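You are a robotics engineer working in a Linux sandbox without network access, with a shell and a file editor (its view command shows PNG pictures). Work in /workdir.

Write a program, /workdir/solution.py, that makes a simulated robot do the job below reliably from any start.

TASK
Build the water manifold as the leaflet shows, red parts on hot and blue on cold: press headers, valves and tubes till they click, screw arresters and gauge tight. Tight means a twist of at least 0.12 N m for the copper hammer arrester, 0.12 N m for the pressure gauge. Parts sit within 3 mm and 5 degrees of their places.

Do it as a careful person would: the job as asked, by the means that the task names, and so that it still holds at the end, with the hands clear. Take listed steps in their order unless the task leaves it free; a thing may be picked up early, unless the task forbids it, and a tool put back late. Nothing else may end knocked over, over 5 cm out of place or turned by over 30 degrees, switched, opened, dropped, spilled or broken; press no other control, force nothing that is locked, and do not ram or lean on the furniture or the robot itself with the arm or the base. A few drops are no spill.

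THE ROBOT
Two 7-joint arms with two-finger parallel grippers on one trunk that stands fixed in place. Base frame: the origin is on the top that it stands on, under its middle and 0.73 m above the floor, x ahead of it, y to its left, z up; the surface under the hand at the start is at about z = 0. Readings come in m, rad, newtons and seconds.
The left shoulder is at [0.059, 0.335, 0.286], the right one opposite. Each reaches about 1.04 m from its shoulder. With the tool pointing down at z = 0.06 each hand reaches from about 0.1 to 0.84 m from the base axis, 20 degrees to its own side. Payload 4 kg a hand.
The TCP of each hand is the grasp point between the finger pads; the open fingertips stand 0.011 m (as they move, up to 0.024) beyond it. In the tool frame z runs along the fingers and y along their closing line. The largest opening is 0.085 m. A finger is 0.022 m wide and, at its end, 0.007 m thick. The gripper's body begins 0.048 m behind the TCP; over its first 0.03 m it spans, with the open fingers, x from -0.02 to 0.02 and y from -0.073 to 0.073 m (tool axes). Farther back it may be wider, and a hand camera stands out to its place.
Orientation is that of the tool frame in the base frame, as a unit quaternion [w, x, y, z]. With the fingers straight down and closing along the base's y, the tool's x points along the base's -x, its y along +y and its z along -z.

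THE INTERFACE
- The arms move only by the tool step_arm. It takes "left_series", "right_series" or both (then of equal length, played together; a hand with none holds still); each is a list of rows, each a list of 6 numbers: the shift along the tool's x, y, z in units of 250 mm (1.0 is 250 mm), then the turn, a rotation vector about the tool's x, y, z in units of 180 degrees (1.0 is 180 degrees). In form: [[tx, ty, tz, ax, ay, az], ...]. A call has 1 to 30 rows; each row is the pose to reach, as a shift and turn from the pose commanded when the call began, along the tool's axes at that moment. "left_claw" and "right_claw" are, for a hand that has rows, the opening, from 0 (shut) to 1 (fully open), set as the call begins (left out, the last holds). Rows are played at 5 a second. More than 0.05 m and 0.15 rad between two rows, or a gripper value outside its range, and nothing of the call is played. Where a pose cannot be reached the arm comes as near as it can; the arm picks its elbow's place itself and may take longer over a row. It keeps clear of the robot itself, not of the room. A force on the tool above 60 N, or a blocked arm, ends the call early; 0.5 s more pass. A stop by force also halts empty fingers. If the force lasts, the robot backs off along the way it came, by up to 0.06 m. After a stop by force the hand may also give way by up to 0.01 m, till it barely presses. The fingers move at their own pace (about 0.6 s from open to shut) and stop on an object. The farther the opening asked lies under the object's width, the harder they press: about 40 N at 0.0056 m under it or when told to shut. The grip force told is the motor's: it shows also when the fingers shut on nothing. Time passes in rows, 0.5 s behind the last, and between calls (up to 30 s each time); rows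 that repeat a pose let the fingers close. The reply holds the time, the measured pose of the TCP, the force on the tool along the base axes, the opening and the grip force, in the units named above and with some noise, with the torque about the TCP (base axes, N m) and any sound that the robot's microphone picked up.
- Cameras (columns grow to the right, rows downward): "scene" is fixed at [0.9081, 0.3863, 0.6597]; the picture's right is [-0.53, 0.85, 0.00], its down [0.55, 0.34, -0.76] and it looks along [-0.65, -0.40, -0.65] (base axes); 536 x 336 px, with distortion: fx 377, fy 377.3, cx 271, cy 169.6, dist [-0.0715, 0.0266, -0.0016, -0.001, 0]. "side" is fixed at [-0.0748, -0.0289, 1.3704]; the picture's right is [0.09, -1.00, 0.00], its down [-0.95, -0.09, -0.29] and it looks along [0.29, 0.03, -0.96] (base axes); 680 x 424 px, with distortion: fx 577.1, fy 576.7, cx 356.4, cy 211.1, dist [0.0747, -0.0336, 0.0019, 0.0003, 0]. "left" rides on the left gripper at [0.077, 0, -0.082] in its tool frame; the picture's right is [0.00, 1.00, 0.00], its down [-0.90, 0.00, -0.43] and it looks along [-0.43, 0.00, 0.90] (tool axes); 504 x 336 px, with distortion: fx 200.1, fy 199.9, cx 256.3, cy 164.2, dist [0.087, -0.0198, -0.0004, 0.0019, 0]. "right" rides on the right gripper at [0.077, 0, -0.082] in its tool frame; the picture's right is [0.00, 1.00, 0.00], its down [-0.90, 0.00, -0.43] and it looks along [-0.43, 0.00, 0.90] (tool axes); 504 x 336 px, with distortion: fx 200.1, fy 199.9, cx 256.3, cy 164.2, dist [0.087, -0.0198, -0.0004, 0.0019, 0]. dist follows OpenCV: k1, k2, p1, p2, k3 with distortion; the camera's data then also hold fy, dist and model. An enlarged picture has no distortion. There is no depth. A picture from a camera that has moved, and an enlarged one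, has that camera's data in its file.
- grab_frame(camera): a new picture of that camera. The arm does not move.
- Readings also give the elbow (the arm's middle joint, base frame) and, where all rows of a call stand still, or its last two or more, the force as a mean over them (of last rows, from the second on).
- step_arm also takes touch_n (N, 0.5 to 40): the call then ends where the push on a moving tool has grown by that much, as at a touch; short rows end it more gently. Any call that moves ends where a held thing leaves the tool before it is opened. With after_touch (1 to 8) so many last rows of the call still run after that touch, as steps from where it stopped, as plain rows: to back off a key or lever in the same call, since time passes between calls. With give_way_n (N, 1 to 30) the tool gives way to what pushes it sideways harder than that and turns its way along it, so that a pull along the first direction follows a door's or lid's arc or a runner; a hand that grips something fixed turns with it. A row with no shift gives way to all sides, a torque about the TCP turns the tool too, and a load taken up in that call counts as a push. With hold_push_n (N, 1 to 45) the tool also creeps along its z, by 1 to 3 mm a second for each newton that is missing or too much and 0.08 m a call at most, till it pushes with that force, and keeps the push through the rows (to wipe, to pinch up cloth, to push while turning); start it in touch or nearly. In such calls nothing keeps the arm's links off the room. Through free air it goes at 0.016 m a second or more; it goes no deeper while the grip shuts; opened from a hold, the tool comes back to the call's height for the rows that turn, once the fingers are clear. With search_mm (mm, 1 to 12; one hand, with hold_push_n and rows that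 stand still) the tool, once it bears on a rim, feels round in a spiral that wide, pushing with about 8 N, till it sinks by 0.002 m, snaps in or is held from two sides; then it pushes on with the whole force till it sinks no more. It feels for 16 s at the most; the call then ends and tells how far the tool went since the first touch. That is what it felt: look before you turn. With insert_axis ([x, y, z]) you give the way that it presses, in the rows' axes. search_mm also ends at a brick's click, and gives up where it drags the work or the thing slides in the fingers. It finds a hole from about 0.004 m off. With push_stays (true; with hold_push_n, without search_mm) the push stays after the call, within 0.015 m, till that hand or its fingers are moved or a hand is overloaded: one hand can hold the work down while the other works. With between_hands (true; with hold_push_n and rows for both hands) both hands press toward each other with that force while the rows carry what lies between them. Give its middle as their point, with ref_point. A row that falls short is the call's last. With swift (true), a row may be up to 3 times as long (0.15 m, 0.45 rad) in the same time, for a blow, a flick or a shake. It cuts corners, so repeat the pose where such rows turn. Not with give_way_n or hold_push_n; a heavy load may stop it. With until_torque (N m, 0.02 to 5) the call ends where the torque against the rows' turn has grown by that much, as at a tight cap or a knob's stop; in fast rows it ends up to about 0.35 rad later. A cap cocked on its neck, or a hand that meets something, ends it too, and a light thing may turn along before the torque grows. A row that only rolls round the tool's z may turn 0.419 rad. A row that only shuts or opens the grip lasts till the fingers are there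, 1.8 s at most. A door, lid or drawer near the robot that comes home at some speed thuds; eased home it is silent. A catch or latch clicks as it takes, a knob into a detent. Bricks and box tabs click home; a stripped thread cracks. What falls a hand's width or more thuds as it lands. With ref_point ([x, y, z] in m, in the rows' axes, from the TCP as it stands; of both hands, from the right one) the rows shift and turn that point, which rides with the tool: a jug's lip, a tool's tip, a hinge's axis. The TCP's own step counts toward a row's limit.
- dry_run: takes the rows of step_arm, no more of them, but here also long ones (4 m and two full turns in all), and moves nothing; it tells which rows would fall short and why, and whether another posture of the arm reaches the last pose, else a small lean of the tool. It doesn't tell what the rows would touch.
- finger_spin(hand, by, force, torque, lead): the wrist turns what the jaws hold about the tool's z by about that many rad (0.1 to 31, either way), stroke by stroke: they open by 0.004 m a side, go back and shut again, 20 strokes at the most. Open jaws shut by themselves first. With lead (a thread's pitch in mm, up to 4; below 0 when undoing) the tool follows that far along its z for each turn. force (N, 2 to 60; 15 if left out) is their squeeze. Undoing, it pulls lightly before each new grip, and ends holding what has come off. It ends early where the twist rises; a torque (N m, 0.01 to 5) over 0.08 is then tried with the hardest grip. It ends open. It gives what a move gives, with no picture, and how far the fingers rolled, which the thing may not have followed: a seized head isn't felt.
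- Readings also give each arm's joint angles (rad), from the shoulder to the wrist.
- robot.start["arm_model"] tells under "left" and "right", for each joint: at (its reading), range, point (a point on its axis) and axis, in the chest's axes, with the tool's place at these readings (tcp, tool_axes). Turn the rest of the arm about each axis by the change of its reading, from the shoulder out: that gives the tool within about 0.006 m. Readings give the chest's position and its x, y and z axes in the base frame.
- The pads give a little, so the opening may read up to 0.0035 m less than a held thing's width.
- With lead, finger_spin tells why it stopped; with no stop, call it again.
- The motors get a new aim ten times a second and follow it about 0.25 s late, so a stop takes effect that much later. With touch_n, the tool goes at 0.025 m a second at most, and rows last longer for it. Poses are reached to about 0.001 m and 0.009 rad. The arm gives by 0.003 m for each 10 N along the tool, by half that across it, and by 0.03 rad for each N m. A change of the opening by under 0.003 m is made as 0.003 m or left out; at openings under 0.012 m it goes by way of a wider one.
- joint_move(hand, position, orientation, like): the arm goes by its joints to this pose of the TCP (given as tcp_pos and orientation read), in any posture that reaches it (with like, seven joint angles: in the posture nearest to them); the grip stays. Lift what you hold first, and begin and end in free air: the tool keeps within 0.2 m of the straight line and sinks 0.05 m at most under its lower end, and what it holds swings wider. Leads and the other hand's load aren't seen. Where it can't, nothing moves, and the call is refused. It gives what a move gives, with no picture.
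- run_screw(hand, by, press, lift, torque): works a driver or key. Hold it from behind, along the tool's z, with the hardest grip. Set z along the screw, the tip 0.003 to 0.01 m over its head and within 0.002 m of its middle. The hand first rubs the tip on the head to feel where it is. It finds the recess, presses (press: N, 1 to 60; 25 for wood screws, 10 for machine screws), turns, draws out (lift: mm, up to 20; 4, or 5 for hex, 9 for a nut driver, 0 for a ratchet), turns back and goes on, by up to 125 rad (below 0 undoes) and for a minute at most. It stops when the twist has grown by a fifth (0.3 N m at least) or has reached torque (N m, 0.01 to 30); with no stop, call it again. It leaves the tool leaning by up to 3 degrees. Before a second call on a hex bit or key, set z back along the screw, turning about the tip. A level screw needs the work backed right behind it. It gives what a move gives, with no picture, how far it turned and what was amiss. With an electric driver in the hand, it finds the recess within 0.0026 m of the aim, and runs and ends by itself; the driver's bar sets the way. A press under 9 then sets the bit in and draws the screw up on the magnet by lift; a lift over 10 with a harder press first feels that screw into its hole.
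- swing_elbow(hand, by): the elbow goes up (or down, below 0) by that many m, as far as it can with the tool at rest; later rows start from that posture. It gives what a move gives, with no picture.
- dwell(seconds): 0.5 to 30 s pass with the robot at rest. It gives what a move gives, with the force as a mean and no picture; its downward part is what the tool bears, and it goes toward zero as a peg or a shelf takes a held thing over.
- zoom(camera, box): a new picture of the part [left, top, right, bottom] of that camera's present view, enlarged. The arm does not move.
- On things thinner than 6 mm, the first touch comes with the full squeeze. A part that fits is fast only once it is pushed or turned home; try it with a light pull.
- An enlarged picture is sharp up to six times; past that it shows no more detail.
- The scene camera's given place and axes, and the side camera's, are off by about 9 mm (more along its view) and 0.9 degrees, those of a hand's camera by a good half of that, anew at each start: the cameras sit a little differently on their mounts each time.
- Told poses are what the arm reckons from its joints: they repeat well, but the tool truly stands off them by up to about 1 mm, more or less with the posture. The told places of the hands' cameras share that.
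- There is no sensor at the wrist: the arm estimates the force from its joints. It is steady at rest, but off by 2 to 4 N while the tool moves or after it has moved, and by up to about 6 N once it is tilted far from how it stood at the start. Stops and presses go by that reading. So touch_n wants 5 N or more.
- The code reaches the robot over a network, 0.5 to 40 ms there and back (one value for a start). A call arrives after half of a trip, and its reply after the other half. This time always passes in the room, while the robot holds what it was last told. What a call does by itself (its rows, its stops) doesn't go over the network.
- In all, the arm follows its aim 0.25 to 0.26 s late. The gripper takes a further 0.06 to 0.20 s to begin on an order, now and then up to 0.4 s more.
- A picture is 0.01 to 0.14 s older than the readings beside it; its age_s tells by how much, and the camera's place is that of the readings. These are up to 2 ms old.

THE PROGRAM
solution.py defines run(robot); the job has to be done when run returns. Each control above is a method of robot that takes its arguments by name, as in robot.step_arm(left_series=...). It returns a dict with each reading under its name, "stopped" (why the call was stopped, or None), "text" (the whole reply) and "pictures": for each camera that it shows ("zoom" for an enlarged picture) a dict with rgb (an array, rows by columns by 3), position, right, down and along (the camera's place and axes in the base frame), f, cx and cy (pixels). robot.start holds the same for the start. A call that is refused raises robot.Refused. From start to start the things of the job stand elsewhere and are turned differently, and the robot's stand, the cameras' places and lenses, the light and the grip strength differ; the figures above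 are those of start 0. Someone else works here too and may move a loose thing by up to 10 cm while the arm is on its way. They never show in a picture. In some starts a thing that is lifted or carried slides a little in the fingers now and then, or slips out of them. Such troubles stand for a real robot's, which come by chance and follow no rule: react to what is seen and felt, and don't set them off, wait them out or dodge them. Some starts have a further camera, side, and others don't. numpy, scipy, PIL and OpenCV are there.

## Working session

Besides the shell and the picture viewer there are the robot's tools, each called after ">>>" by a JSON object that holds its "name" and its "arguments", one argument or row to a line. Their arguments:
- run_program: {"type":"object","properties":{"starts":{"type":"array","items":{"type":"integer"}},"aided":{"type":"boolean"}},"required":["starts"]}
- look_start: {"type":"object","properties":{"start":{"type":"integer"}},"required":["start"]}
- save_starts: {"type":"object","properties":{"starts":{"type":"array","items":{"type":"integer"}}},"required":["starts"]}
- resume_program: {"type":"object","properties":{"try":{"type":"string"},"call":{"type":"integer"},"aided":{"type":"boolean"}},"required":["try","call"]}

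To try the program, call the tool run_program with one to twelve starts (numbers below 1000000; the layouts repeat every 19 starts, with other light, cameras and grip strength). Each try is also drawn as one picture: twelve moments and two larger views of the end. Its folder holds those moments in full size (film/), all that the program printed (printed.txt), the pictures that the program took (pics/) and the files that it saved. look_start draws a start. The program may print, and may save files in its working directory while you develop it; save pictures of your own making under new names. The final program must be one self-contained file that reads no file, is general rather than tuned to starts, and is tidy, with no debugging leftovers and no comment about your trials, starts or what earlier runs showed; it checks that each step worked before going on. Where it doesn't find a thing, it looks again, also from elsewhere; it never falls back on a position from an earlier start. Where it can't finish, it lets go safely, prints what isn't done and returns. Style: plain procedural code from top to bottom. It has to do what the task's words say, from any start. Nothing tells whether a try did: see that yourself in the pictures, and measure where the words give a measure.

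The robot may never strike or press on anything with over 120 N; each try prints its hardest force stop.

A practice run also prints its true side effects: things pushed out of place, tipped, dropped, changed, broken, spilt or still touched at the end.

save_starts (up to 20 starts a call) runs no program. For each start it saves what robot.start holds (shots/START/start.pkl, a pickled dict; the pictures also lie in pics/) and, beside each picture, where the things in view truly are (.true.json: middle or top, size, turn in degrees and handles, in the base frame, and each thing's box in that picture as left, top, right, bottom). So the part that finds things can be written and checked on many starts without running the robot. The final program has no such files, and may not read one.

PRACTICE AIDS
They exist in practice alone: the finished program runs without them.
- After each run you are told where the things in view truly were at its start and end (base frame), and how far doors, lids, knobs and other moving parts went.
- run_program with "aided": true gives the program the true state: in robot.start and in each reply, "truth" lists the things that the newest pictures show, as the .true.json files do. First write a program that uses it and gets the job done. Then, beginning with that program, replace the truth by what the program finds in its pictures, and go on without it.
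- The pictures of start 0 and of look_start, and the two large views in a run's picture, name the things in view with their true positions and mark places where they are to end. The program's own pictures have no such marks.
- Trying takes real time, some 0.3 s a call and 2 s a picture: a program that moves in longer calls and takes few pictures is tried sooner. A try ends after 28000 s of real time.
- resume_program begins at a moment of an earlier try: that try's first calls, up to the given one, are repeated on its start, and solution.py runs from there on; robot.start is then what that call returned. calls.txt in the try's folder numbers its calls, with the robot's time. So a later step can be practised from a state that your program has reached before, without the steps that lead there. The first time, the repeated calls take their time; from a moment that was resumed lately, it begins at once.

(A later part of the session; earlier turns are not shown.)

```bash
cd /workdir; cat src/a_base.py src/b_shapes.py src/c_kin.py
```

```text
import functools
import itertools

import cv2
import numpy as np
from scipy.sparse.csgraph import dijkstra
from scipy.spatial import ConvexHull
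from scipy.spatial.transform import Rotation

MM = 0.001
DEG = np.pi / 180
X, Y, Z = np.eye(3)
HANDS = ("left", "right")
inv = np.linalg.inv
norm = np.linalg.norm
state = {}


class Trouble(Exception):
    """A step did not work out."""


def shift(x=0.0, y=0.0, z=0.0):
    pose = np.eye(4)
    pose[:3, 3] = x, y, z
    return pose


def turn(vector):
    pose = np.eye(4)
    pose[:3, :3] = cv2.Rodrigues(np.asarray(vector, float))[0]
    return pose


def apply(pose, points):
    return points @ np.swapaxes(pose[..., :3, :3], -1, -2) + pose[..., None, :3, 3]


def rotvec(pose):
    return Rotation.from_matrix(pose[:3, :3]).as_rotvec()


def spins(axis, angles):
    """Rotation matrices about one coordinate axis (0, 1 or 2) for an array of angles."""
    i, j = (axis + 1) % 3, (axis + 2) % 3
    result = np.zeros(np.shape(angles) + (3, 3))
    result[..., axis, axis] = 1
    result[..., i, i] = result[..., j, j] = np.cos(angles)
    result[..., j, i] = np.sin(angles)
    result[..., i, j] = -np.sin(angles)
    return result


def yaws(count):
    return np.array([turn(Z * 2 * np.pi * k / count) for k in range(count)])


def slants(count):
    """Turns that spread the z axis evenly over all directions."""
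    return np.array([turn(Z * 2.39996 * k) @ turn(Y * np.arccos(1 - 2 * k / (count - 1))) for k in range(count)])


DOWN = turn(Y * np.pi)


# ---------------------------------------------------------------- what things look like (mm)

def solid(points, colour, round_=False, sharp=True):
    """A convex piece of a thing. Only sharp pieces are used for measuring outlines."""
    hull = ConvexHull(np.asarray(points, float) * MM)
    return dict(points=hull.points[hull.vertices], faces=hull.points[hull.simplices], normals=hull.equations[:, :3],
                planes=np.unique(hull.equations.round(6), axis=0), centre=(hull.max_bound + hull.min_bound) / 2,
                half=(hull.max_bound - hull.min_bound) / 2, colour=colour, round=round_, sharp=sharp)


def block(xs, ys, zs, colour=None, radius=0.0, sharp=True):
    inner = np.array(list(itertools.product(*[(min(a) + radius, max(a) - radius) for a in (xs, ys, zs)])))
    ball = np.array([d / norm(d) for d in np.array(list(itertools.product((-1.0, 0, 1), repeat=3))) if d.any()])
    return solid((inner[:, None] + radius * ball).reshape(-1, 3), colour, sharp=sharp)


def lathe(profile, colour=None, x=0.0, y=0.0, sides=32, sharp=True):
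    angles = np.arange(sides) * 2 * np.pi / sides
    return solid([(x + r * np.cos(a), y + r * np.sin(a), z) for z, r in profile for a in angles], colour, True, sharp)


def spread(pieces, solids):
    """Points spread over these pieces where they are outside all the solids, and the normals there."""
    random, faces = np.random.default_rng(0), np.concatenate([piece["faces"] for piece in pieces])
    area = norm(np.cross(faces[:, 1] - faces[:, 0], faces[:, 2] - faces[:, 0]), axis=1)
    chosen = random.choice(len(faces), 400, p=area / area.sum())
    points = (faces[chosen] * random.dirichlet([1, 1, 1], 400)[..., None]).sum(1)
    normals = np.concatenate([piece["normals"] for piece in pieces])[chosen]
    outer = np.all([((points + MM * normals) @ s["planes"][:, :3].T + s["planes"][:, 3]).max(1) > 0 for s in solids], axis=0)
    return points[outer], normals[outer]


def shape(*solids):
    hull = np.concatenate([piece["points"] for piece in solids])
    centre = (hull.max(0) + hull.min(0)) / 2
    return dict(solids=solids, corners=hull, centre=centre, radius=norm(hull - centre, axis=1).max(),
                skin=np.r_[spread(solids, solids)[0][:140], [piece["centre"] for piece in solids]])


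PORTS = {"red": (-82.5, -27.5, 27.5, 82.5), "blue": (-110, -55, 0, 55, 110)}
HEADER_END = {"red": 116, "blue": 143.5}
ROW_X = {"red": -43, "blue": 43}
RACK_SLOTS = (-60, 0, 60)


def header_shape(colour):
    """Origin under the middle, the three copper stubs toward +y, the brass studs toward -y."""
    ports, end = PORTS[colour], HEADER_END[colour]
    return shape(block((-15, 15), (-end, end), (0, 30), "dark", 3),
                 *[block((-15.3, 15.3), (y + 26, y + 29), (0, 30.3), colour, 1.4, sharp=False) for y in ports[:-1]],
                 *[lathe([(30, 12.2), (34, 12.2)], "brass", y=y, sides=6) for y in ports],
                 *[lathe([(34, 5.8), (44, 5.8)], "brass", y=y) for y in ports[:-3]],
                 *[lathe([(34, 7.9), (49.5, 7.9), (51, 6.4)], "copper", y=y) for y in ports[-3:]])


def valve_shape(colour):
    """The handle points along +x."""
    return shape(lathe([(0, 12.45), (3, 12.45)]), lathe([(57, 12.45), (60, 12.45)]),
                 lathe([(3, 12.7), (19, 12.7), (24, 9.3)], "brass"), lathe([(36, 9.3), (41, 12.7), (57, 12.7)], "brass"),
                 block((-10.5, 10.5), (-10.5, 10.5), (22.5, 37.5), "brass", 2.5),
                 block((10, 18), (-4.8, 4.8), (25.2, 34.8), "brass", 2, sharp=False),
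                 block((17.8, 25.2), (-5.9, 5.9), (12, 48), colour, 3))


def plank(x, y, top):
    """A piece of wood. It is measured by the edges of its top, for its foot lies in shadow."""
    return block((-x, x), (-y, y), (top - 0.2, top), "wood"), block((-x, x), (-y, y), (0, top - 0.2), sharp=False)


def clip_solids(colour, end):
    x, y = ROW_X[colour], end * HEADER_END[colour]
    return [block((x - 19.9, x - 15.5), (y - end * 21.7, y), (15.5, 34.3), colour, sharp=False),
            block((x + 15.5, x + 19.9), (y - end * 21.7, y), (15.5, 34.3), colour, sharp=False),
            block((x - 19.9, x + 19.9), (y + end * 0.5, y + end * 4.4), (15.5, 34.3), colour, sharp=False),
            block((x - 19.9, x + 19.9), (y - end * 21.7, y + end * 4.4), (15.5, 18), colour, sharp=False)]


SHAPES = {
    "board": shape(*plank(80, 165, 15.5), *[s for colour in ROW_X for end in (-1, 1) for s in clip_solids(colour, end)]),
    "rack": shape(*plank(90, 20, 26)),
    "gauge": shape(lathe([(0, 11.7), (13, 11.7)], "brass"), lathe([(13, 8), (27, 8)], "brass"),
                   lathe([(27, 24), (46, 24), (47.7, 22.3)], sharp=False), lathe([(47.7, 22), (48, 22)], "white")),
    "arrester": shape(lathe([(0, 11.5), (13, 11.5)], "brass", sharp=False), lathe([(13, 6.5), (17, 6.5)], "brass"),
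                      lathe([(17, 8), (22, 13.45), (92.3, 13.45), (99.5, 8.9)], "copper")),
}
for tint in PORTS:
    SHAPES[tint + " header"] = header_shape(tint)
    SHAPES[tint + " valve"] = valve_shape(tint)
    SHAPES[tint + " tube"] = shape(lathe([(0, 7), (2, 8), (88, 8), (90, 7)], tint), lathe([(-0.1, 5.8), (0, 5.8)]), lathe([(90, 5.8), (90.1, 5.8)]))
    SHAPES[tint + " rack"] = shape(*SHAPES["rack"]["solids"], *[lathe([(26, 8), (94, 8), (96, 7)], tint, x=x) for x in RACK_SLOTS])

# The robot's own mast and arm bases in the base frame; round the board, the leaflet and the neighbouring work.
SHAPES["stand"] = shape(lathe([(0, 52), (60, 52)]), block((-90, 85), (-32, 32), (35, 100)), block((-300, 30), (-30, 30), (100, 900)),
                        *[lathe([(z0, r), (z1, r)], x=60, y=y) for y in (-330, 330) for z0, z1, r in ((0, 170, 49), (170, 370, 62))])
SHAPES["leaflet"] = shape(block((0, 0.5), (-211, 211), (0, 308), "white"), block((0.5, 150), (-217, 217), (-6, 308), sharp=False))
SHAPES["neighbours"] = shape(block((171, 248), (-1000, -393), (0, 14)), block((171, 248), (-1000, -410), (0, 47)),
                             block((255, 440), (-1000, -530), (0, 270)), block((-30, 130), (-1000, -435), (0, 10)))
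SHAPES["unknown"] = shape(lathe([(0, 30), (30, 30)]))
LEAFLET_PLACE = shift(0.234, 0, 0.005) @ turn(Y * 33.7 * DEG)
TABLE = np.array([[-0.36, -0.56], [0.435, 0.368]])


def thing(name, pose):
    return dict(name=name, kind=name.split()[-1], shape=SHAPES[name], pose=pose)


def middle(item):
    return apply(item["pose"], item["shape"]["centre"][None])[0]


def corners(item):
    return apply(item["pose"], item["shape"]["corners"])


def on_table(points, margin):
    return (np.abs(apply(inv(state["board"]["pose"]), points)[..., :2] - TABLE.mean(0)) < np.ptp(TABLE, axis=0) / 2 - margin).all(-1)


def fingertip(width):
    """How far the fingertips stand beyond the TCP at this opening."""
    return np.sqrt(0.05715 ** 2 - (width / 2 - 0.0047) ** 2) - 0.0324


FINGER_POINTS = 48


def gripper_balls(width):
    """Balls (x, y, z, radius in the tool frame) that stand for the hand, with more margin away from the fingers."""
    y, z = width / 2 / MM, fingertip(width) / MM
    finger = [(x, y + out, z - back, 0) for x in (-11, -4, 4, 11)
              for out, back in ((0, 0), (7, 0), (13, 6), (13, 18), (13, 30), (0, 18))]
    links = [(x, *ball) for x in (-9, 9) for ball in ((y + 11, z - 38, 10), (y + 23, z - 48, 11), (y / 2 + 40, -55, 13), (59, -76, 14))]
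    links += [(0, 23, -69, 22), (0, 23, -88, 24), (-38, 12, -103, 24), (55, 25, -155, 28)]
    body = [(0, 0, -69, 22), (0, 0, -115, 43), (0, 0, -148, 44), (55, 0, -115, 18), (81.5, 0, -100, 26)]
    body += [(0, 0, -back, 56) for back in (190, 230, 270, 310)]
    return np.concatenate([np.multiply(half, [1, side, 1, 1]) for half in (finger, links) for side in (1, -1)] + [body]) * MM


def gripper_thing(pose, width):
    """The fingers as a hand camera sees them."""
    y, z = width / 2 / MM, fingertip(width) / MM
    pad = list(itertools.product((-11, 11), (y, y + 7), (z - 37.5, z - 0.7)))
    back = [(x, *p) for x in (-7.5, 7.5) for p in ((y + 1, z - 1), (y + 7, z - 1), (y + 13.5, z - 7), (y + 13.5, z - 38), (y + 1, z - 38))]
    link = [(x, *p) for x in (-20, 20) for p in ((y, z - 42), (y + 16, z - 33), (y + 34, z - 45), (72, -80), (0, -50))]
    return dict(pose=pose, shape=dict(solids=[solid(np.multiply(p, [1, side, 1]), "pad" if p is pad else None, sharp=p is pad)
                                              for p in (pad, back, link) for side in (-1, 1)]))


def clearance(balls, things):
    """Least gap between each set of balls (..., n, 4) and the things or the table top."""
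    points, radii = balls[..., :3].reshape(-1, 3), balls[..., 3].ravel()
    gap = np.minimum(points[:, 2] + 0.004 - radii, 0.05)
    for item in things:
        near = np.flatnonzero(norm(points - middle(item), axis=1) < item["shape"]["radius"] + radii + 0.04)
        local = apply(inv(item["pose"]), points[near])
        for piece in item["shape"]["solids"] if len(near) else ():
            out = np.abs(local - piece["centre"])
            if piece["round"]:
                out = np.c_[norm(out[:, :2], axis=1), np.full(len(out), -1.0), out[:, 2]]
            out = out - piece["half"]
            gap[near] = np.minimum(gap[near], norm(np.maximum(out, 0), axis=1) + np.minimum(out.max(1), 0) - radii[near])
    return gap.reshape(balls.shape[:-1]).min(-1)


def as_balls(points, radius=0.0):
    return np.concatenate([points, np.full(points.shape[:-1] + (1,), radius)], -1)


def place_balls(poses, balls):
    centres = apply(poses, balls[:, :3])
    return np.concatenate([centres, np.broadcast_to(balls[:, 3:], centres.shape[:-1] + (1,))], -1)


# ---------------------------------------------------------------- the arms

UPPER_ARM, FOREARM, HAND = 0.4208, 0.3143, 0.3095
SIDE = {"left": 1, "right": -1}
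SHOULDER = {hand: np.array([0.06, 0.33 * side, 0.286]) for hand, side in SIDE.items()}
JOINT_SIGNS = {"left": np.array([-1, 1, 1, 1, 1, 1, 1]), "right": np.array([1, 1, -1, 1, -1, 1, -1])}
JOINT_LOW = np.array([-3.054, -2.199, -3.054, 0.035, -3.054, -2.042, -3.054])
JOINT_HIGH = np.array([3.054, 2.199, 3.054, 2.531, 3.054, 2.042, 3.054])
FLANGE = np.diag([-1.0, -1.0, 1.0])


def link_offset(hand, shoulder_axes, elbow_axes):
    """The links of an arm stand a little to the side of each other."""
    return SIDE[hand] * (0.0117 * shoulder_axes[..., 1] - 0.0131 * elbow_axes[..., 1])


def forward(hand, joints):
    """Tool poses for an array of joint angles, and balls that stand for the upper arm and forearm."""
    a = np.moveaxis(joints * JOINT_SIGNS[hand], -1, 0)
    upper = spins(2, a[0]) @ spins(1, a[1])
    fore = upper @ spins(2, a[2]) @ spins(1, a[3])
    axes = fore @ spins(2, a[4]) @ spins(1, a[5]) @ spins(2, a[6]) @ FLANGE
    elbow = SHOULDER[hand] + UPPER_ARM * upper[..., 2]
    wrist = elbow + FOREARM * fore[..., 2] + link_offset(hand, upper, fore)
    pose = np.zeros(axes.shape[:-2] + (4, 4))
    pose[..., :3, :3], pose[..., :3, 3], pose[..., 3, 3] = axes, wrist + HAND * axes[..., 2], 1
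    links = [elbow + k * (SHOULDER[hand] - elbow) for k in (0, 0.2, 0.4, 0.6)] + [elbow + k * (wrist - elbow) for k in (0.25, 0.5, 0.75)]
    return pose, as_balls(np.stack(links, -2), 0.07)


def postures(hand, poses):
    """Joint angles for each tool pose, over elbow places and both wrist bends, and how awkward each is."""
    poses = poses.reshape(-1, 1, 4, 4)
    swivel, offset = np.linspace(-1.5, 1.5, 13)[:, None], 0
    for _ in range(2):
        line = poses[..., :3, 3] - HAND * poses[..., :3, 2] - SHOULDER[hand] - offset
        span = norm(line, axis=-1, keepdims=True)
        line = line / span
        up = Z - 0.2 * X - line * (line @ (Z - 0.2 * X))[..., None]
        up /= norm(up, axis=-1, keepdims=True)
        along = np.clip((UPPER_ARM ** 2 - FOREARM ** 2 + span ** 2) / (2 * span), -UPPER_ARM, UPPER_ARM)
        elbow = along * line + np.sqrt(UPPER_ARM ** 2 - along ** 2) * (np.cos(swivel) * up + np.sin(swivel) * np.cross(line, up))
        ahead = np.where((elbow * line)[..., :2].sum(-1) > 0, 1, -1)
        a1 = np.arctan2(ahead * elbow[..., 1], ahead * elbow[..., 0])
        a2 = ahead * np.arccos(np.clip(elbow[..., 2] / UPPER_ARM, -1, 1))
        upper = spins(2, a1) @ spins(1, a2)
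        forearm = np.einsum("...ji,...j->...i", upper, span * line - elbow)
        a3 = np.arctan2(forearm[..., 1], forearm[..., 0])
        a4 = np.arctan2(norm(forearm[..., :2], axis=-1), forearm[..., 2])
        fore = upper @ spins(2, a3) @ spins(1, a4)
        offset = link_offset(hand, upper, fore)
    rest = np.swapaxes(fore, -1, -2) @ poses[..., :3, :3] @ FLANGE
    joints, costs = [], []
    for bend in (1, -1):
        a5 = np.arctan2(bend * rest[..., 1, 2], bend * rest[..., 0, 2])
        a6 = bend * np.arccos(np.clip(rest[..., 2, 2], -1, 1))
        a7 = np.arctan2(bend * rest[..., 2, 1], -bend * rest[..., 2, 0])
        joints.append(np.stack([a1, a2, a3, a4, a5, a6, a7], -1) * JOINT_SIGNS[hand])
        room = np.minimum(joints[-1] - JOINT_LOW, JOINT_HIGH - joints[-1]) / [0.3, 0.2, 0.3, 0.12, 0.3, 0.2, 0.25]
        cost = 0.4 * swivel[:, 0] ** 2 + 0.15 * (a3 ** 2 + a5 ** 2) + 0.05 * a1 ** 2 + 0.4 * (bend < 0)
        cost = cost + 4 * (np.maximum(1 - room, 0) ** 2).sum(-1) + 30 * np.maximum(span[..., 0] - 0.69, 0)
        cost = cost + 10 * np.maximum(-0.15 - elbow[..., 0], 0) + 10 * np.maximum(0.1 - elbow[..., 2], 0)
        costs.append(np.where((room.min(-1) > 0.15) & (span[..., 0] < 0.727), cost, np.inf))
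    return np.concatenate(joints, 1), np.concatenate(costs, 1)
```

```bash
cd /workdir; cat src/d_motion.py
```

```text
# ---------------------------------------------------------------- moving

def call(control, **arguments):
    """Use a control of the robot and keep its readings."""
    reply = getattr(state["robot"], control)(**arguments)
    state["readings"].update(reply)
    state["clicks"] += "snap" in str(reply.get("heard")) or "click" in str(reply.get("heard"))
    trace(control, arguments, reply)  #dev
    return reply


def reading(hand, name):
    return np.array(state["readings"][f"{hand}_{name}"], float)


def tool(hand):
    pose = shift(*reading(hand, "tcp_pos"))
    pose[:3, :3] = Rotation.from_quat(np.roll(reading(hand, "orientation"), -1)).as_matrix()
    return pose


def aim(hand):
    """The commanded pose; after a stop or a push it is not known, and the measured one stands in."""
    return state["aim"].get(hand, tool(hand))


def step(hand, change, stride=0.03, rests=0, **options):
    """Move the tool straight by a change of pose given in its own axes."""
    offset, rotation = change[:3, 3], rotvec(change)
    count = int(np.clip(np.ceil(max(norm(offset) / stride, norm(rotation) / 0.12)), 1, 30 - rests))
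    rows = [np.r_[offset / 0.25, rotation / np.pi] * min(k / count, 1) for k in range(1, count + rests + 1)]
    before = state["aim"].pop(hand, None)
    reply = call("step_arm", **{hand + "_series": np.array(rows).tolist()}, **options)
    if before is not None and not reply["stopped"] and "hold_push_n" not in options and "out of reach" not in reply["text"]:
        state["aim"][hand] = before @ change
    return reply


def move(hand, pose, **options):
    return step(hand, inv(aim(hand)) @ pose, **options)


def rise(hand, height, **options):
    return move(hand, shift(z=height) @ aim(hand), **options)


def open_to(hand, width):
    """Set the fingers and return the opening that they came to."""
    step(hand, np.eye(4), **{hand + "_claw": float(np.clip(width / 0.085, 0, 1))})
    return float(reading(hand, "gripper_width"))


def others(part):
    return [item for item in state["things"] if item is not part and not item.get("lost")]


def other_hand(hand):
    return HANDS[hand == "left"]


def other_arm(hand):
    other = other_hand(hand)
    pose, links = forward(other, reading(other, "joint angles"))
    balls = np.r_[links, [[*(pose[:3, 3] - back * pose[:3, 2]), 0.08] for back in (0.03, 0.13, 0.22, 0.31)]]
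    columns = [dict(centre=ball[:3], half=np.full(3, ball[3]), round=True) for ball in balls]
    return dict(pose=np.eye(4), shape=dict(solids=columns, centre=np.zeros(3), radius=2))


def stretch_is_clear(hand, start, goal, balls, things):
    """Check a straight stretch in joint space; near its ends it may be as tight as the ends are."""
    poses, links = forward(hand, np.linspace(start, goal, int(np.abs(goal - start).max() / 0.04) + 4))
    gap = clearance(place_balls(poses, balls), things)
    needed = np.full(len(gap), 0.025)
    for end in (0, -1):
        needed = np.minimum(needed, min(gap[end], 0.02) - 0.002 + 0.1 * norm(poses[:, :3, 3] - poses[end, :3, 3], axis=1))
    if (gap <= needed).any():
        return False
    gap = clearance(links[:, [0, 1, 2, 4, 5, 6]], things)
    return (gap > min(gap[0] - 0.003, 0)).all()


def nearest_postures(hand, poses, joints):
    """For each tool pose the posture nearest to the given one, and how far the joints turn to it."""
    options, cost = postures(hand, poses)
    change = np.abs(options - joints).max(-1) + np.where(np.isfinite(cost), 0, np.inf)
    return options[np.arange(len(options)), change.argmin(1)], change.min(1)


def exits(hand, joints, balls, things):
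    """The posture itself and those that the tool gets to from it in a straight line, up or backward, with the distances."""
    pose = forward(hand, joints)[0]
    least = min(clearance(place_balls(pose[None], balls), things)[0] - 0.001, 0.003)
    ways = [(0.0, joints)]
    for way in (Z, -pose[:3, 2])[:1 + (pose[2, 2] > -0.98)]:
        line = np.array([shift(*way * 0.01 * k) @ pose for k in range(29)])
        clear = np.minimum.accumulate(clearance(place_balls(line, balls), things)) > least
        posture = joints
        for k in (2, 5, 9, 14, 20, 28):
            (posture,), (change,) = nearest_postures(hand, line[k], posture)
            if not clear[k] or change > 0.7:
                break
            ways.append((0.01 * k, posture))
    return ways


def waypoints(hand, start, goal, balls, things):
    """Postures in free air between start and goal: beside the straight line as low as they can be, above it, and at random."""
    ends = forward(hand, np.array([start, goal]))[0][:, :3, 3] * [1, 1, 0]
    offsets = np.r_[np.zeros((1, 3)), 0.11 * yaws(6)[:, :3, 0], 0.22 * yaws(8)[:, :3, 0]]
    found = [(start + goal) / 2 + np.random.default_rng(0).normal(0, 0.4, (30, 7))]
    for share in np.linspace(0, 1, 5):
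        between = start + share * (goal - start)
        poses = np.tile(forward(hand, between)[0], (len(offsets), 16, 1, 1))
        poses[..., :3, 3] = ends[0] + share * (ends[1] - ends[0]) + offsets[:, None] + np.linspace(0.05, 0.425, 16)[:, None] * Z
        lowest = (clearance(place_balls(poses, balls), things) > 0.027).argmax(1)
        joints, change = nearest_postures(hand, np.r_[poses[np.arange(len(offsets)), lowest], poses[0, 4::3]], between)
        found.append(joints[change < 1.2])
    found = np.clip(np.concatenate(found), JOINT_LOW + 0.05, JOINT_HIGH - 0.05)
    return found[clearance(place_balls(forward(hand, found)[0], balls), things) > 0.02]


def find_way(hand, start, goal, balls, things, laden, further):
    """Postures from start to goal: straight out (by some steps further, if asked), through the air in joint space and straight in.
    A load is carried low and over the bare table where that can be done."""
    outs, ins = (ways[min(further, len(ways) - 1):] for ways in (exits(hand, end, balls, things) for end in (start, goal)))
    for (_, a), (_, b) in sorted(itertools.product(outs, ins), key=lambda pair: pair[0][0] + pair[1][0]):
        if not laden and stretch_is_clear(hand, a, b, balls, things):
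            return [a, b]
    nodes = np.r_[[joints for _, joints in outs + ins], waypoints(hand, start, goal, balls, things)]
    first, second = np.triu_indices(len(nodes), 1)
    poses = forward(hand, np.linspace(nodes[first], nodes[second], 9, axis=1))[0]
    line, risk = poses[..., :3, 3], 1
    if laden:
        crowded = clearance(as_balls(line[:, 1:, None] * [1, 1, 0] + 0.025 * Z, 0.02), things) < 0
        risk = 1 + line[:, 1:, 2] / 0.05 + 6 * (crowded | ~on_table(line[:, 1:], 0.05))
    cost = (norm(np.diff(line, axis=1), axis=2) * risk).sum(1) + 0.1 * np.abs(nodes[first] - nodes[second]).max(1) + 0.05
    cost[clearance(place_balls(poses[:, 2:-2:2], balls[::11]), things).min(1) < 0] = np.inf
    graph = np.full((len(nodes) + 2,) * 2, np.inf)
    graph[first, second] = graph[second, first] = cost
    graph[-2, :len(outs)] = [0.01 + 5 * distance for distance, _ in outs]
    graph[len(outs):len(outs + ins), -1] = [0.01 + 5 * distance for distance, _ in ins]
    checked = set()
    for _ in range(400):
        before, path = dijkstra(graph, indices=len(nodes), return_predecessors=True)[1], [len(nodes) + 1]
        while before[path[0]] >= 0:
            path.insert(0, before[path[0]])
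        for a, b in zip(path[1:-2], path[2:-1]):
            if (a, b) not in checked and not stretch_is_clear(hand, nodes[a], nodes[b], balls, things):
                graph[a, b] = graph[b, a] = np.inf
                break
            checked.add((a, b))
        else:
            return list(nodes[path[1:-1]])
    return []


def go_to_posture(hand, start, joints, pose=None):
    """One straight stretch in joint space, halved where the tool would swing wide or dip."""
    line = forward(hand, np.linspace(start, joints, 11))[0][:, :3, 3]
    if norm(line - np.linspace(line[0], line[-1], 11), axis=1).max() > 0.15 or line[:, 2].min() < line[[0, -1], 2].min() - 0.035:
        go_to_posture(hand, start, (start + joints) / 2)
        start = (start + joints) / 2
        return go_to_posture(hand, start, joints, pose)
    pose = forward(hand, joints)[0] if pose is None else pose
    quaternion = np.roll(Rotation.from_matrix(pose[:3, :3]).as_quat(), 1)
    reply = call("joint_move", hand=hand, position=pose[:3, 3].tolist(), orientation=quaternion.tolist(), like=joints.tolist())
    state["aim"][hand] = pose
    if reply["stopped"] or norm(tool(hand)[:3, 3] - pose[:3, 3]) > 0.01:
        del state["aim"][hand]
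        raise Trouble(f"the {hand} arm was stopped on its way: {reply['stopped']}")


def glide(hand, pose, balls, things):
    """Go straight to a pose, feeling the way where it is narrow."""
    narrow = clearance(place_balls(np.linspace(aim(hand), pose, 12), balls), things).min() < 0.008
    if move(hand, pose, stride=0.02, **dict(touch_n=14) if narrow else {})["stopped"]:
        raise Trouble(f"the {hand} hand met something on its way")


def travel(hand, pose, load=None, then=None):
    """Go to a pose by a clear way. The load is a held part; then is a pose to be reached from there in a straight line."""
    balls = gripper_balls(reading(hand, "gripper_width"))
    if load is not None:
        balls = np.r_[balls, as_balls(apply(inv(load["hold"]), load["shape"]["skin"]), 0.004)]
    things = others(load) + [other_arm(hand)]
    options, cost = postures(hand, np.array([pose, pose if then is None else then]))
    cost = cost.sum(0) + 0.4 * np.abs(options[0] - reading(hand, "joint angles")).max(1)
    choices, refusals = [k for k in np.argsort(cost)[:6] if np.isfinite(cost[k])], 0
    while choices:
        choice = choices.pop(0)
        start, goal = reading(hand, "joint angles"), options[0, choice]
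        path = find_way(hand, start, goal, balls, things, load is not None, min(refusals, 2))
        if not path:
            continue
        if not np.array_equal(path[0], start):
            glide(hand, forward(hand, path[0])[0] @ inv(forward(hand, start)[0]) @ aim(hand), balls, things)
        try:
            for here, there in zip(path, path[1:]):
                go_to_posture(hand, here, there, pose if np.array_equal(there, goal) else None)
        except state["robot"].Refused:
            log("refused", hand, here, there, sys.exc_info()[1])  #dev
            refusals += 1
            choices += [choice] * (refusals < 4)
            continue
        if not np.array_equal(path[-1], goal):
            glide(hand, pose, balls, things)
        return
    snap(dict(hand=hand, pose=pose, then=then, load=load and load["name"]))  #dev
    raise Trouble(f"no clear way for the {hand} arm")


def park(hand):
    """Fold an arm away to its own side."""
    joints = np.array([1.2 * SIDE[hand], 0.0, 0.0, 1.55, 0.0, 1.59, 0.0]) * JOINT_SIGNS[hand]
    pose = forward(hand, joints)[0]
    if norm(tool(hand)[:3, 3] - pose[:3, 3]) > 0.03:
        travel(hand, pose)
```

```bash
cd /workdir; cat src/f_find.py
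```

```text
# ---------------------------------------------------------------- finding things

def resting(name, *turns):
    """A thing turned from upright and set down with its middle over the origin."""
    pose = np.linalg.multi_dot([turn(t) for t in turns] + [np.eye(4), np.eye(4)])
    centre = apply(pose, SHAPES[name]["centre"][None] * [0, 0, 1])[0]
    return shift(-centre[0], -centre[1], -apply(pose, SHAPES[name]["corners"])[:, 2].min()) @ pose


def rests(name):
    """The ways in which a thing may rest, upright first."""
    lie = Y * 90 * DEG
    others = {"header": [[lie], [-lie]], "valve": [[X * -17 * DEG, lie, Z * 90 * DEG]], "arrester": [[lie]], "tube": [[lie]],
              "gauge": [[lie], [2 * lie]]}
    return [resting(name, *turns) for turns in [[]] + others.get(name.split()[-1], [])]


ROUND = ("gauge", "arrester", "tube")
END_OVER_END = {"valve": shift(z=0.06) @ turn(X * np.pi), "tube": shift(z=0.09) @ turn(X * np.pi)}
# The points by which each thing is first spotted, and their colours (None: the thing's own red or blue).
MARKS = {"board": [((-43, 107, 25), "red")], "rack": [((0, 0, 80), None)], "header": [((0, 0, 42), "copper")],
         "gauge": [((0, 0, 48), "white"), ((0, 0, 8), "brass")], "valve": [((0, 0, 30), "brass"), ((21.5, 0, 30), None)],
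         "arrester": [((0, 0, 55), "copper")], "tube": [((0, 0, 45), None)]}


def marks(name):
    own, kind = name.split()[0], name.split()[-1]
    return [(np.add(point, Y * PORTS[own][-2] if kind == "header" else 0) * MM, colour or own) for point, colour in MARKS[kind]]


def leeway(name, poses, things, thin=1):
    """How far a thing at each of the poses is from the table and the other things; below zero it overlaps them."""
    balls = place_balls(poses, as_balls(SHAPES[name]["skin"][::-thin]))
    return np.minimum(clearance(balls, things), balls[..., 2].min(1))


def marked(cells, colour, pictures, things, most):
    """Those of the cells in free space where the pictures agree best on the colour."""
    match, seen = np.zeros((2, len(cells)))
    for picture in pictures:
        strength, weight = evidence(picture, cells, colour)
        match, seen = match + strength * weight, seen + weight
    agreed = match / (seen + 0.3)
    keep = np.flatnonzero(agreed > 0.35)
    keep = keep[clearance(as_balls(cells[keep, None]), things) > 0.003]
    return cells[keep[np.argsort(-agreed[keep])[:most]]]


def put_at(cells, turns, point):
    """The turns, each moved so that its point lies in each of the cells."""
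    poses = np.tile(turns, (len(cells), 1, 1))
    poses[:, :3, 3] += (cells[:, None] - apply(turns, point[None])[:, 0]).reshape(-1, 3)
    return poses


def resting_poses(name, pictures, spots, things):
    """For each way of resting, the poses in which a thing has its mark over one of the spots."""
    (point, colour), poses = marks(name)[0], []
    for k, rest in enumerate(rests(name)):
        cells = marked(spots + apply(rest, point[None])[0, 2] * Z, colour, pictures, things, 1500)
        count = 1 if k == 0 and name.split()[-1] in ROUND else int(12 + 600 * SHAPES[name]["radius"])
        poses.append(put_at(cells, yaws(count) @ rest, point))
    return poses


def fallen_poses(name, pictures, spots, things):
    """For each of its marks, poses in which a thing may have come to lie anyhow, on or against other things."""
    cells = (spots[:, None] + np.arange(0.007, 0.09, 0.005)[:, None] * Z).reshape(-1, 3)
    count, rolls = (500, 1) if name.split()[-1] in ROUND else (200, 14)
    turns = (slants(count)[:, None] @ yaws(rolls)).reshape(-1, 4, 4)
    return [put_at(marked(cells, colour, pictures, things, 700 // (rolls + 2) * 2), turns, point) for point, colour in marks(name)]


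def lowness(name, poses):
    """How likely a fallen thing is to have stayed that high above the table or the board, from 0 to 1."""
    centres = apply(poses, SHAPES[name]["centre"][None])
    floor = np.where(clearance(as_balls(centres * [1, 1, 0] + 0.012 * Z), [state["board"]]) < 0.005, 0.0155, 0)
    least = min(apply(rest, SHAPES[name]["centre"][None])[0, 2] for rest in rests(name))
    return np.exp(-np.maximum(centres[:, 0, 2] - floor - least - 0.006, 0) / 0.08)


def search(name, poses, pictures, things, freedom, most):
    """The likeliest of the poses that rest on something and are clear of the known things, polished, the best first."""
    model = SHAPES[name]
    for thin, count in ((15, 20000), (3, 2000)):
        scores = np.concatenate([likeness(name, poses[i:i + 20000], pictures, thin) for i in range(0, len(poses), 20000)] + [[]])
        scores = scores * lowness(name, poses) if freedom is ANYHOW and len(poses) else scores
        poses = poses[np.argsort(-scores)[:min(count, (scores > 0.3).sum())]]
        gap = leeway(name, poses, things, thin // 3) if len(poses) else np.zeros(0)
        poses = poses[(gap > -0.005) & (gap < 0.003 + thin / 2000)]
    found = []
    while len(poses) and len(found) < most:
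        found.append(polish(name, poses[0], pictures, things, freedom))
        ends = apply(poses, model["centre"] + 0.6 * model["radius"] * (Z[None] if name.split()[-1] in ROUND else np.eye(3)))
        poses = poses[norm(ends - ends[0], axis=2).max(1) > 0.4 * min(model["radius"], 0.05)]
    return sorted(found, key=lambda pair: -pair[0])


def polish(name, pose, pictures, things, freedom):
    steps = np.diag(np.r_[1, 1, 1, np.full(3, 1 / SHAPES[name]["radius"])])[freedom > MM]
    steps = np.r_[np.zeros((1, 6)), steps, -steps]
    steps = np.unique((steps[:, None] + steps).reshape(-1, 6), axis=0)
    for size in (0.002, 0.002, 0.001, 0.0007):
        frame = shift(*apply(pose, SHAPES[name]["centre"][None])[0])
        trials = np.array([twist(frame, size * values) @ pose for values in steps])
        scores = likeness(name, trials, pictures) + 50 * np.minimum(leeway(name, trials, things, 2) + 0.0015, 0)
        pose = trials[scores.argmax()]
    return scores.max(), pose


def rate(name, candidates, pictures, freedom):
    """Things at the candidates' poses, each rated by both its colours and its outline, the best first."""
    rated = []
    for score, pose in candidates:
        if score > 0.4:
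            item = dict(thing(name, pose), perched=freedom is ANYHOW)
            fit([item], pictures, freedom, reaches=(5, 3, 2, 1))
            strength = np.concatenate([outline_strength(picture, item) for picture in pictures])
            score = likeness(name, item["pose"][None], pictures)[0]
            item["rating"] = score * strength.sum() / (len(strength) + 30) * (lowness(name, item["pose"][None])[0] if perched(item) else 1)
            item["dev"] = np.round([score, strength.sum() / (len(strength) + 30), len(strength)], 2)  #dev
            rated.append(item)
    return sorted(rated, key=lambda item: -item["rating"])


def detect(name, count, pictures, spots, least, freedom=ON_TABLE):
    """Up to so many new things of this name over the spots, rated at least that well."""
    things, found, candidates = others(None), [], []
    note_known(pictures, things)
    for poses in (resting_poses if freedom is ON_TABLE else fallen_poses)(name, pictures, spots, things):
        candidates += search(name, poses, pictures, things, freedom, 20 if freedom is ANYHOW else 2 * count + 4)
    for item in rate(name, candidates, pictures, freedom):
        gap = leeway(name, item["pose"][None], things + found)[0]
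        if VERBOSE: log("   cand", name, item["rating"], item["dev"], gap * 1000, pp(item["pose"]))  #dev
        if len(found) < count and item["rating"] > least and abs(gap) < 0.005:
            found.append(item)
            log("found", name, item["rating"], pp(item["pose"]), item["dev"])  #dev
    return found


def grid(low, high, spacing=0.005):
    return np.array([(x, y, 0.0) for x in np.arange(low[0], high[0], spacing) for y in np.arange(low[1], high[1], spacing)])


def table_spots(spacing=0.005):
    """Points on the bare table top round the board."""
    spots = apply(state["board"]["pose"], grid(*TABLE, spacing))
    fixed = [item for item in state["things"] if not item.get("loose")]
    return spots[clearance(as_balls(spots[:, None] + 0.012 * Z), fixed) > 0]


def view(hand, point, distance, used):
    """Look at a point from above, facing otherwise than in the used poses. Returns the pictures, none if it can't be done."""
    turns = np.concatenate([yaws(18) @ turn(Y * pitch * DEG) @ DOWN for pitch in (0, -15, -30)])
    eyes = turns @ state["mount"][hand]
    poses = turns.copy()
    poses[:, :3, 3] = point - distance * eyes[:, :3, :3] @ [0, -0.26, 0.966] - eyes[:, :3, 3]
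    joints, cost = postures(hand, poses)
    cost = (cost + 0.3 * np.abs(joints - reading(hand, "joint angles")).max(-1)).min(1) + 8 * (1 + poses[:, 2, 2])
    cost += sum(np.maximum(poses[:, :3, 0] @ pose[:3, 0], 0) for pose in used)
    cost[clearance(place_balls(poses, gripper_balls(0.085)), others(None)) < 0.035] = np.inf
    if cost.min() > 8:
        return []
    try:
        park(other_hand(hand))
        travel(hand, poses[cost.argmin()])
    except Trouble:
        return []
    used.append(poses[cost.argmin()])
    return [take(hand, (0, 0, 290, 193)), take(hand, (214, 0, 504, 193))]


def find_board():
    """Look for the board from high up, keeping above all that may stand on the table."""
    unknown = dict(pose=np.eye(4), shape=shape(block((150, 900), (-900, 900), (0, 280))))
    pictures = []
    for hand, y in (("left", 0.05), ("left", 0.4), ("left", 0.22), ("right", -0.2), ("left", 0.65), ("right", -0.5)):
        state["things"].append(unknown)
        pictures += view(hand, np.array([0.3, y, 0]), 0.5, [p["tool"] for p in pictures])
        state["things"].pop()
        note_known(pictures, others(None))
        poses = resting_poses("board", pictures, grid((0.05, -0.7), (0.65, 0.9)), others(None))[0] if pictures else np.zeros((0, 4, 4))
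        for score, pose in search("board", poses, pictures, others(None), ON_TABLE, 4)[:1]:
            board = thing("board", pose)
            in_sight = np.any([picture["free"][pixel_index(picture, apply(pose, board["shape"]["skin"]))] for picture in pictures], axis=0)
            log("board", score, in_sight.mean(), pp(pose))  #dev
            if score > 0.62 and in_sight.mean() > 0.85 and fit([board], pictures, reaches=(12, 8, 5, 3))[0] > 0.3:
                return board
    raise Trouble("the board was not found")


def find_leaflet(pictures):
    """The leaflet leans behind the board, somewhere along it; it is found by its outline."""
    places = grid((-0.005, -0.12), (0.006, 0.12), 0.005)
    leaflets = [thing("leaflet", state["board"]["pose"] @ shift(*place) @ LEAFLET_PLACE) for place in places]
    leaflets.sort(key=lambda item: -sum(outline_strength(picture, item).sum() for picture in pictures))
    return max(leaflets[:4], key=lambda item: fit([item], pictures, reaches=(8, 5, 3, 2))[0])


# Rounds of looking: from how far, at which places, and how well a sighting has to be rated after each.
SURVEY_VIEWS = ((0.36, ((0, 0.05), (0.2, 0.26), (0, 0.32), (-0.2, 0.32), (-0.14, 0.1), (0.14, 0.1)), 0.42),
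                (0.3, ((0.26, 0.35), (0.17, 0.15), (0, 0.42), (-0.25, 0.4), (-0.22, 0.15)), 0.34),
                (0.27, ((0.3, 0.25), (0.12, 0.3), (0, 0.22), (-0.12, 0.25), (-0.1, 0.44), (-0.16, 0.04)), 0.2))


def look_at(points, distance):
    """Pictures of the points, each facing another way, by the hand that is at work or else by the other."""
    pictures, used = [], []
    for point in points:
        for hand in sorted(HANDS, key=lambda hand: hand != state.get("hand")):
            if more := view(hand, point, distance, used):
                pictures, state["hand"] = pictures + more, hand
                break
    return pictures


def look_round(distance, places):
    """Pictures of places round the board (x, y in its frame), each by the hand on that side, else by the other."""
    pictures, left_over = [], []
    for hand in HANDS:
        used = []
        for x, y in left_over + [(x, y * SIDE[hand]) for x, y in places]:
            more = view(hand, apply(state["board"]["pose"], np.array([[x, y, 0]]))[0], distance, used)
            left_over = left_over + [(x, y)] * (not more and hand == "left")
            pictures += more
    return pictures


def finger_pictures():
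    return [take(hand, (60, 130, 444, 336)) for hand in HANDS]


def find_fingers(hand, pictures):
    """Place a camera on its mount by the finger pads in its pictures, trying from all round where it is told to be."""
    told, trials = state["mount"][hand], []
    for steps in itertools.product(range(-2, 3), range(-2, 3), range(-4, 5)):
        state["mount"][hand] = told @ shift(*np.multiply(steps, 0.006))
        fit([], pictures, reaches=(4, 2, 1), calibrate=True)
        score = sum(np.mean(np.abs(outline_edges(picture, picture["fingers"], 0.004)[2]) < 0.0005)
                    + outline_strength(picture, picture["fingers"]).mean() for picture in pictures)
        trials.append((score - 0.01 * norm((inv(told) @ state["mount"][hand])[:3, 3] / [0.004, 0.004, 0.008]) ** 2, state["mount"][hand]))
    state["mount"][hand] = max(trials, key=lambda trial: trial[0])[1]


def calibrate_cameras(board, pictures, fingers):
    """Find how the hand cameras sit on their mounts: by the fingers first, then till the board lines up in all pictures."""
    for hand in HANDS:
        find_fingers(hand, [picture for picture in fingers if picture["hand"] == hand])
    log("fingers", [pp(state["mount"][h]) for h in HANDS])  #dev
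    pose, mounts, trials = board["pose"], state["mount"], []
    for offset in np.r_[np.zeros((1, 3)), 0.02 * yaws(6)[:, :3, 0]]:
        board["pose"], state["mount"] = shift(*offset) @ pose, dict(mounts)
        share = fit([board], pictures + fingers, reaches=(30, 24, 18, 12, 8, 5, 3, 2, 1.5), calibrate=True)[0]
        trials.append((share, board["pose"], state["mount"]))
        log("calibration", share, pp(board["pose"]))  #dev
        if share > 0.9:
            break
    _, board["pose"], state["mount"] = max(trials, key=lambda trial: trial[0])


def survey():
    """Find all the things, and from the same pictures how the hand cameras sit on their mounts."""
    fingers = finger_pictures()
    state["board"] = board = find_board()
    state["things"] += [board, thing("neighbours", board["pose"])]
    unknown = [dict(pose=board["pose"], shape=shape(block((-300, 400), (-500, 400), (0, 105)))),
               dict(pose=board["pose"] @ LEAFLET_PLACE, shape=shape(block((-10, 150), (-300, 300), (0, 308))))]
    wanted = {"red rack": 1, "blue rack": 1, "arrester": 2, "blue header": 1, "red header": 1, "red valve": 3, "blue valve": 3, "gauge": 1}
    pictures, found = [], [board]
    for number, (distance, places, least) in enumerate(SURVEY_VIEWS):
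        state["things"] += unknown
        pictures += look_round(distance, places)
        del state["things"][-len(unknown):]
        fingers += finger_pictures()
        if not number:
            calibrate_cameras(board, pictures, fingers)
            state["things"].append(find_leaflet(pictures))
            log("leaflet", pp(inv(board["pose"]) @ state["things"][-1]["pose"]))  #dev
        for bar in (0.5, least):
            for name in [name for name in wanted if wanted[name]]:
                for item in detect(name, wanted[name], pictures, table_spots(), bar):
                    item["loose"] = item["kind"] != "rack"
                    state["things"].append(item)
                    found.append(item)
                    wanted[name] -= 1
            fit(found, pictures + fingers, reaches=(2.5, 1.5, 1), calibrate=True)
        log("survey", pp(board["pose"]), [pp(state["mount"][h]) for h in HANDS], wanted)  #dev
        if not any(wanted.values()):
            break
    for rack in [item for item in found if item["kind"] == "rack"]:
        rack["shape"] = SHAPES["rack"]
        state["things"] += [dict(thing(rack["name"].replace("rack", "tube"), rack["pose"] @ shift(x * MM, 0, 0.006)), loose=True)
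                            for x in RACK_SLOTS]
```

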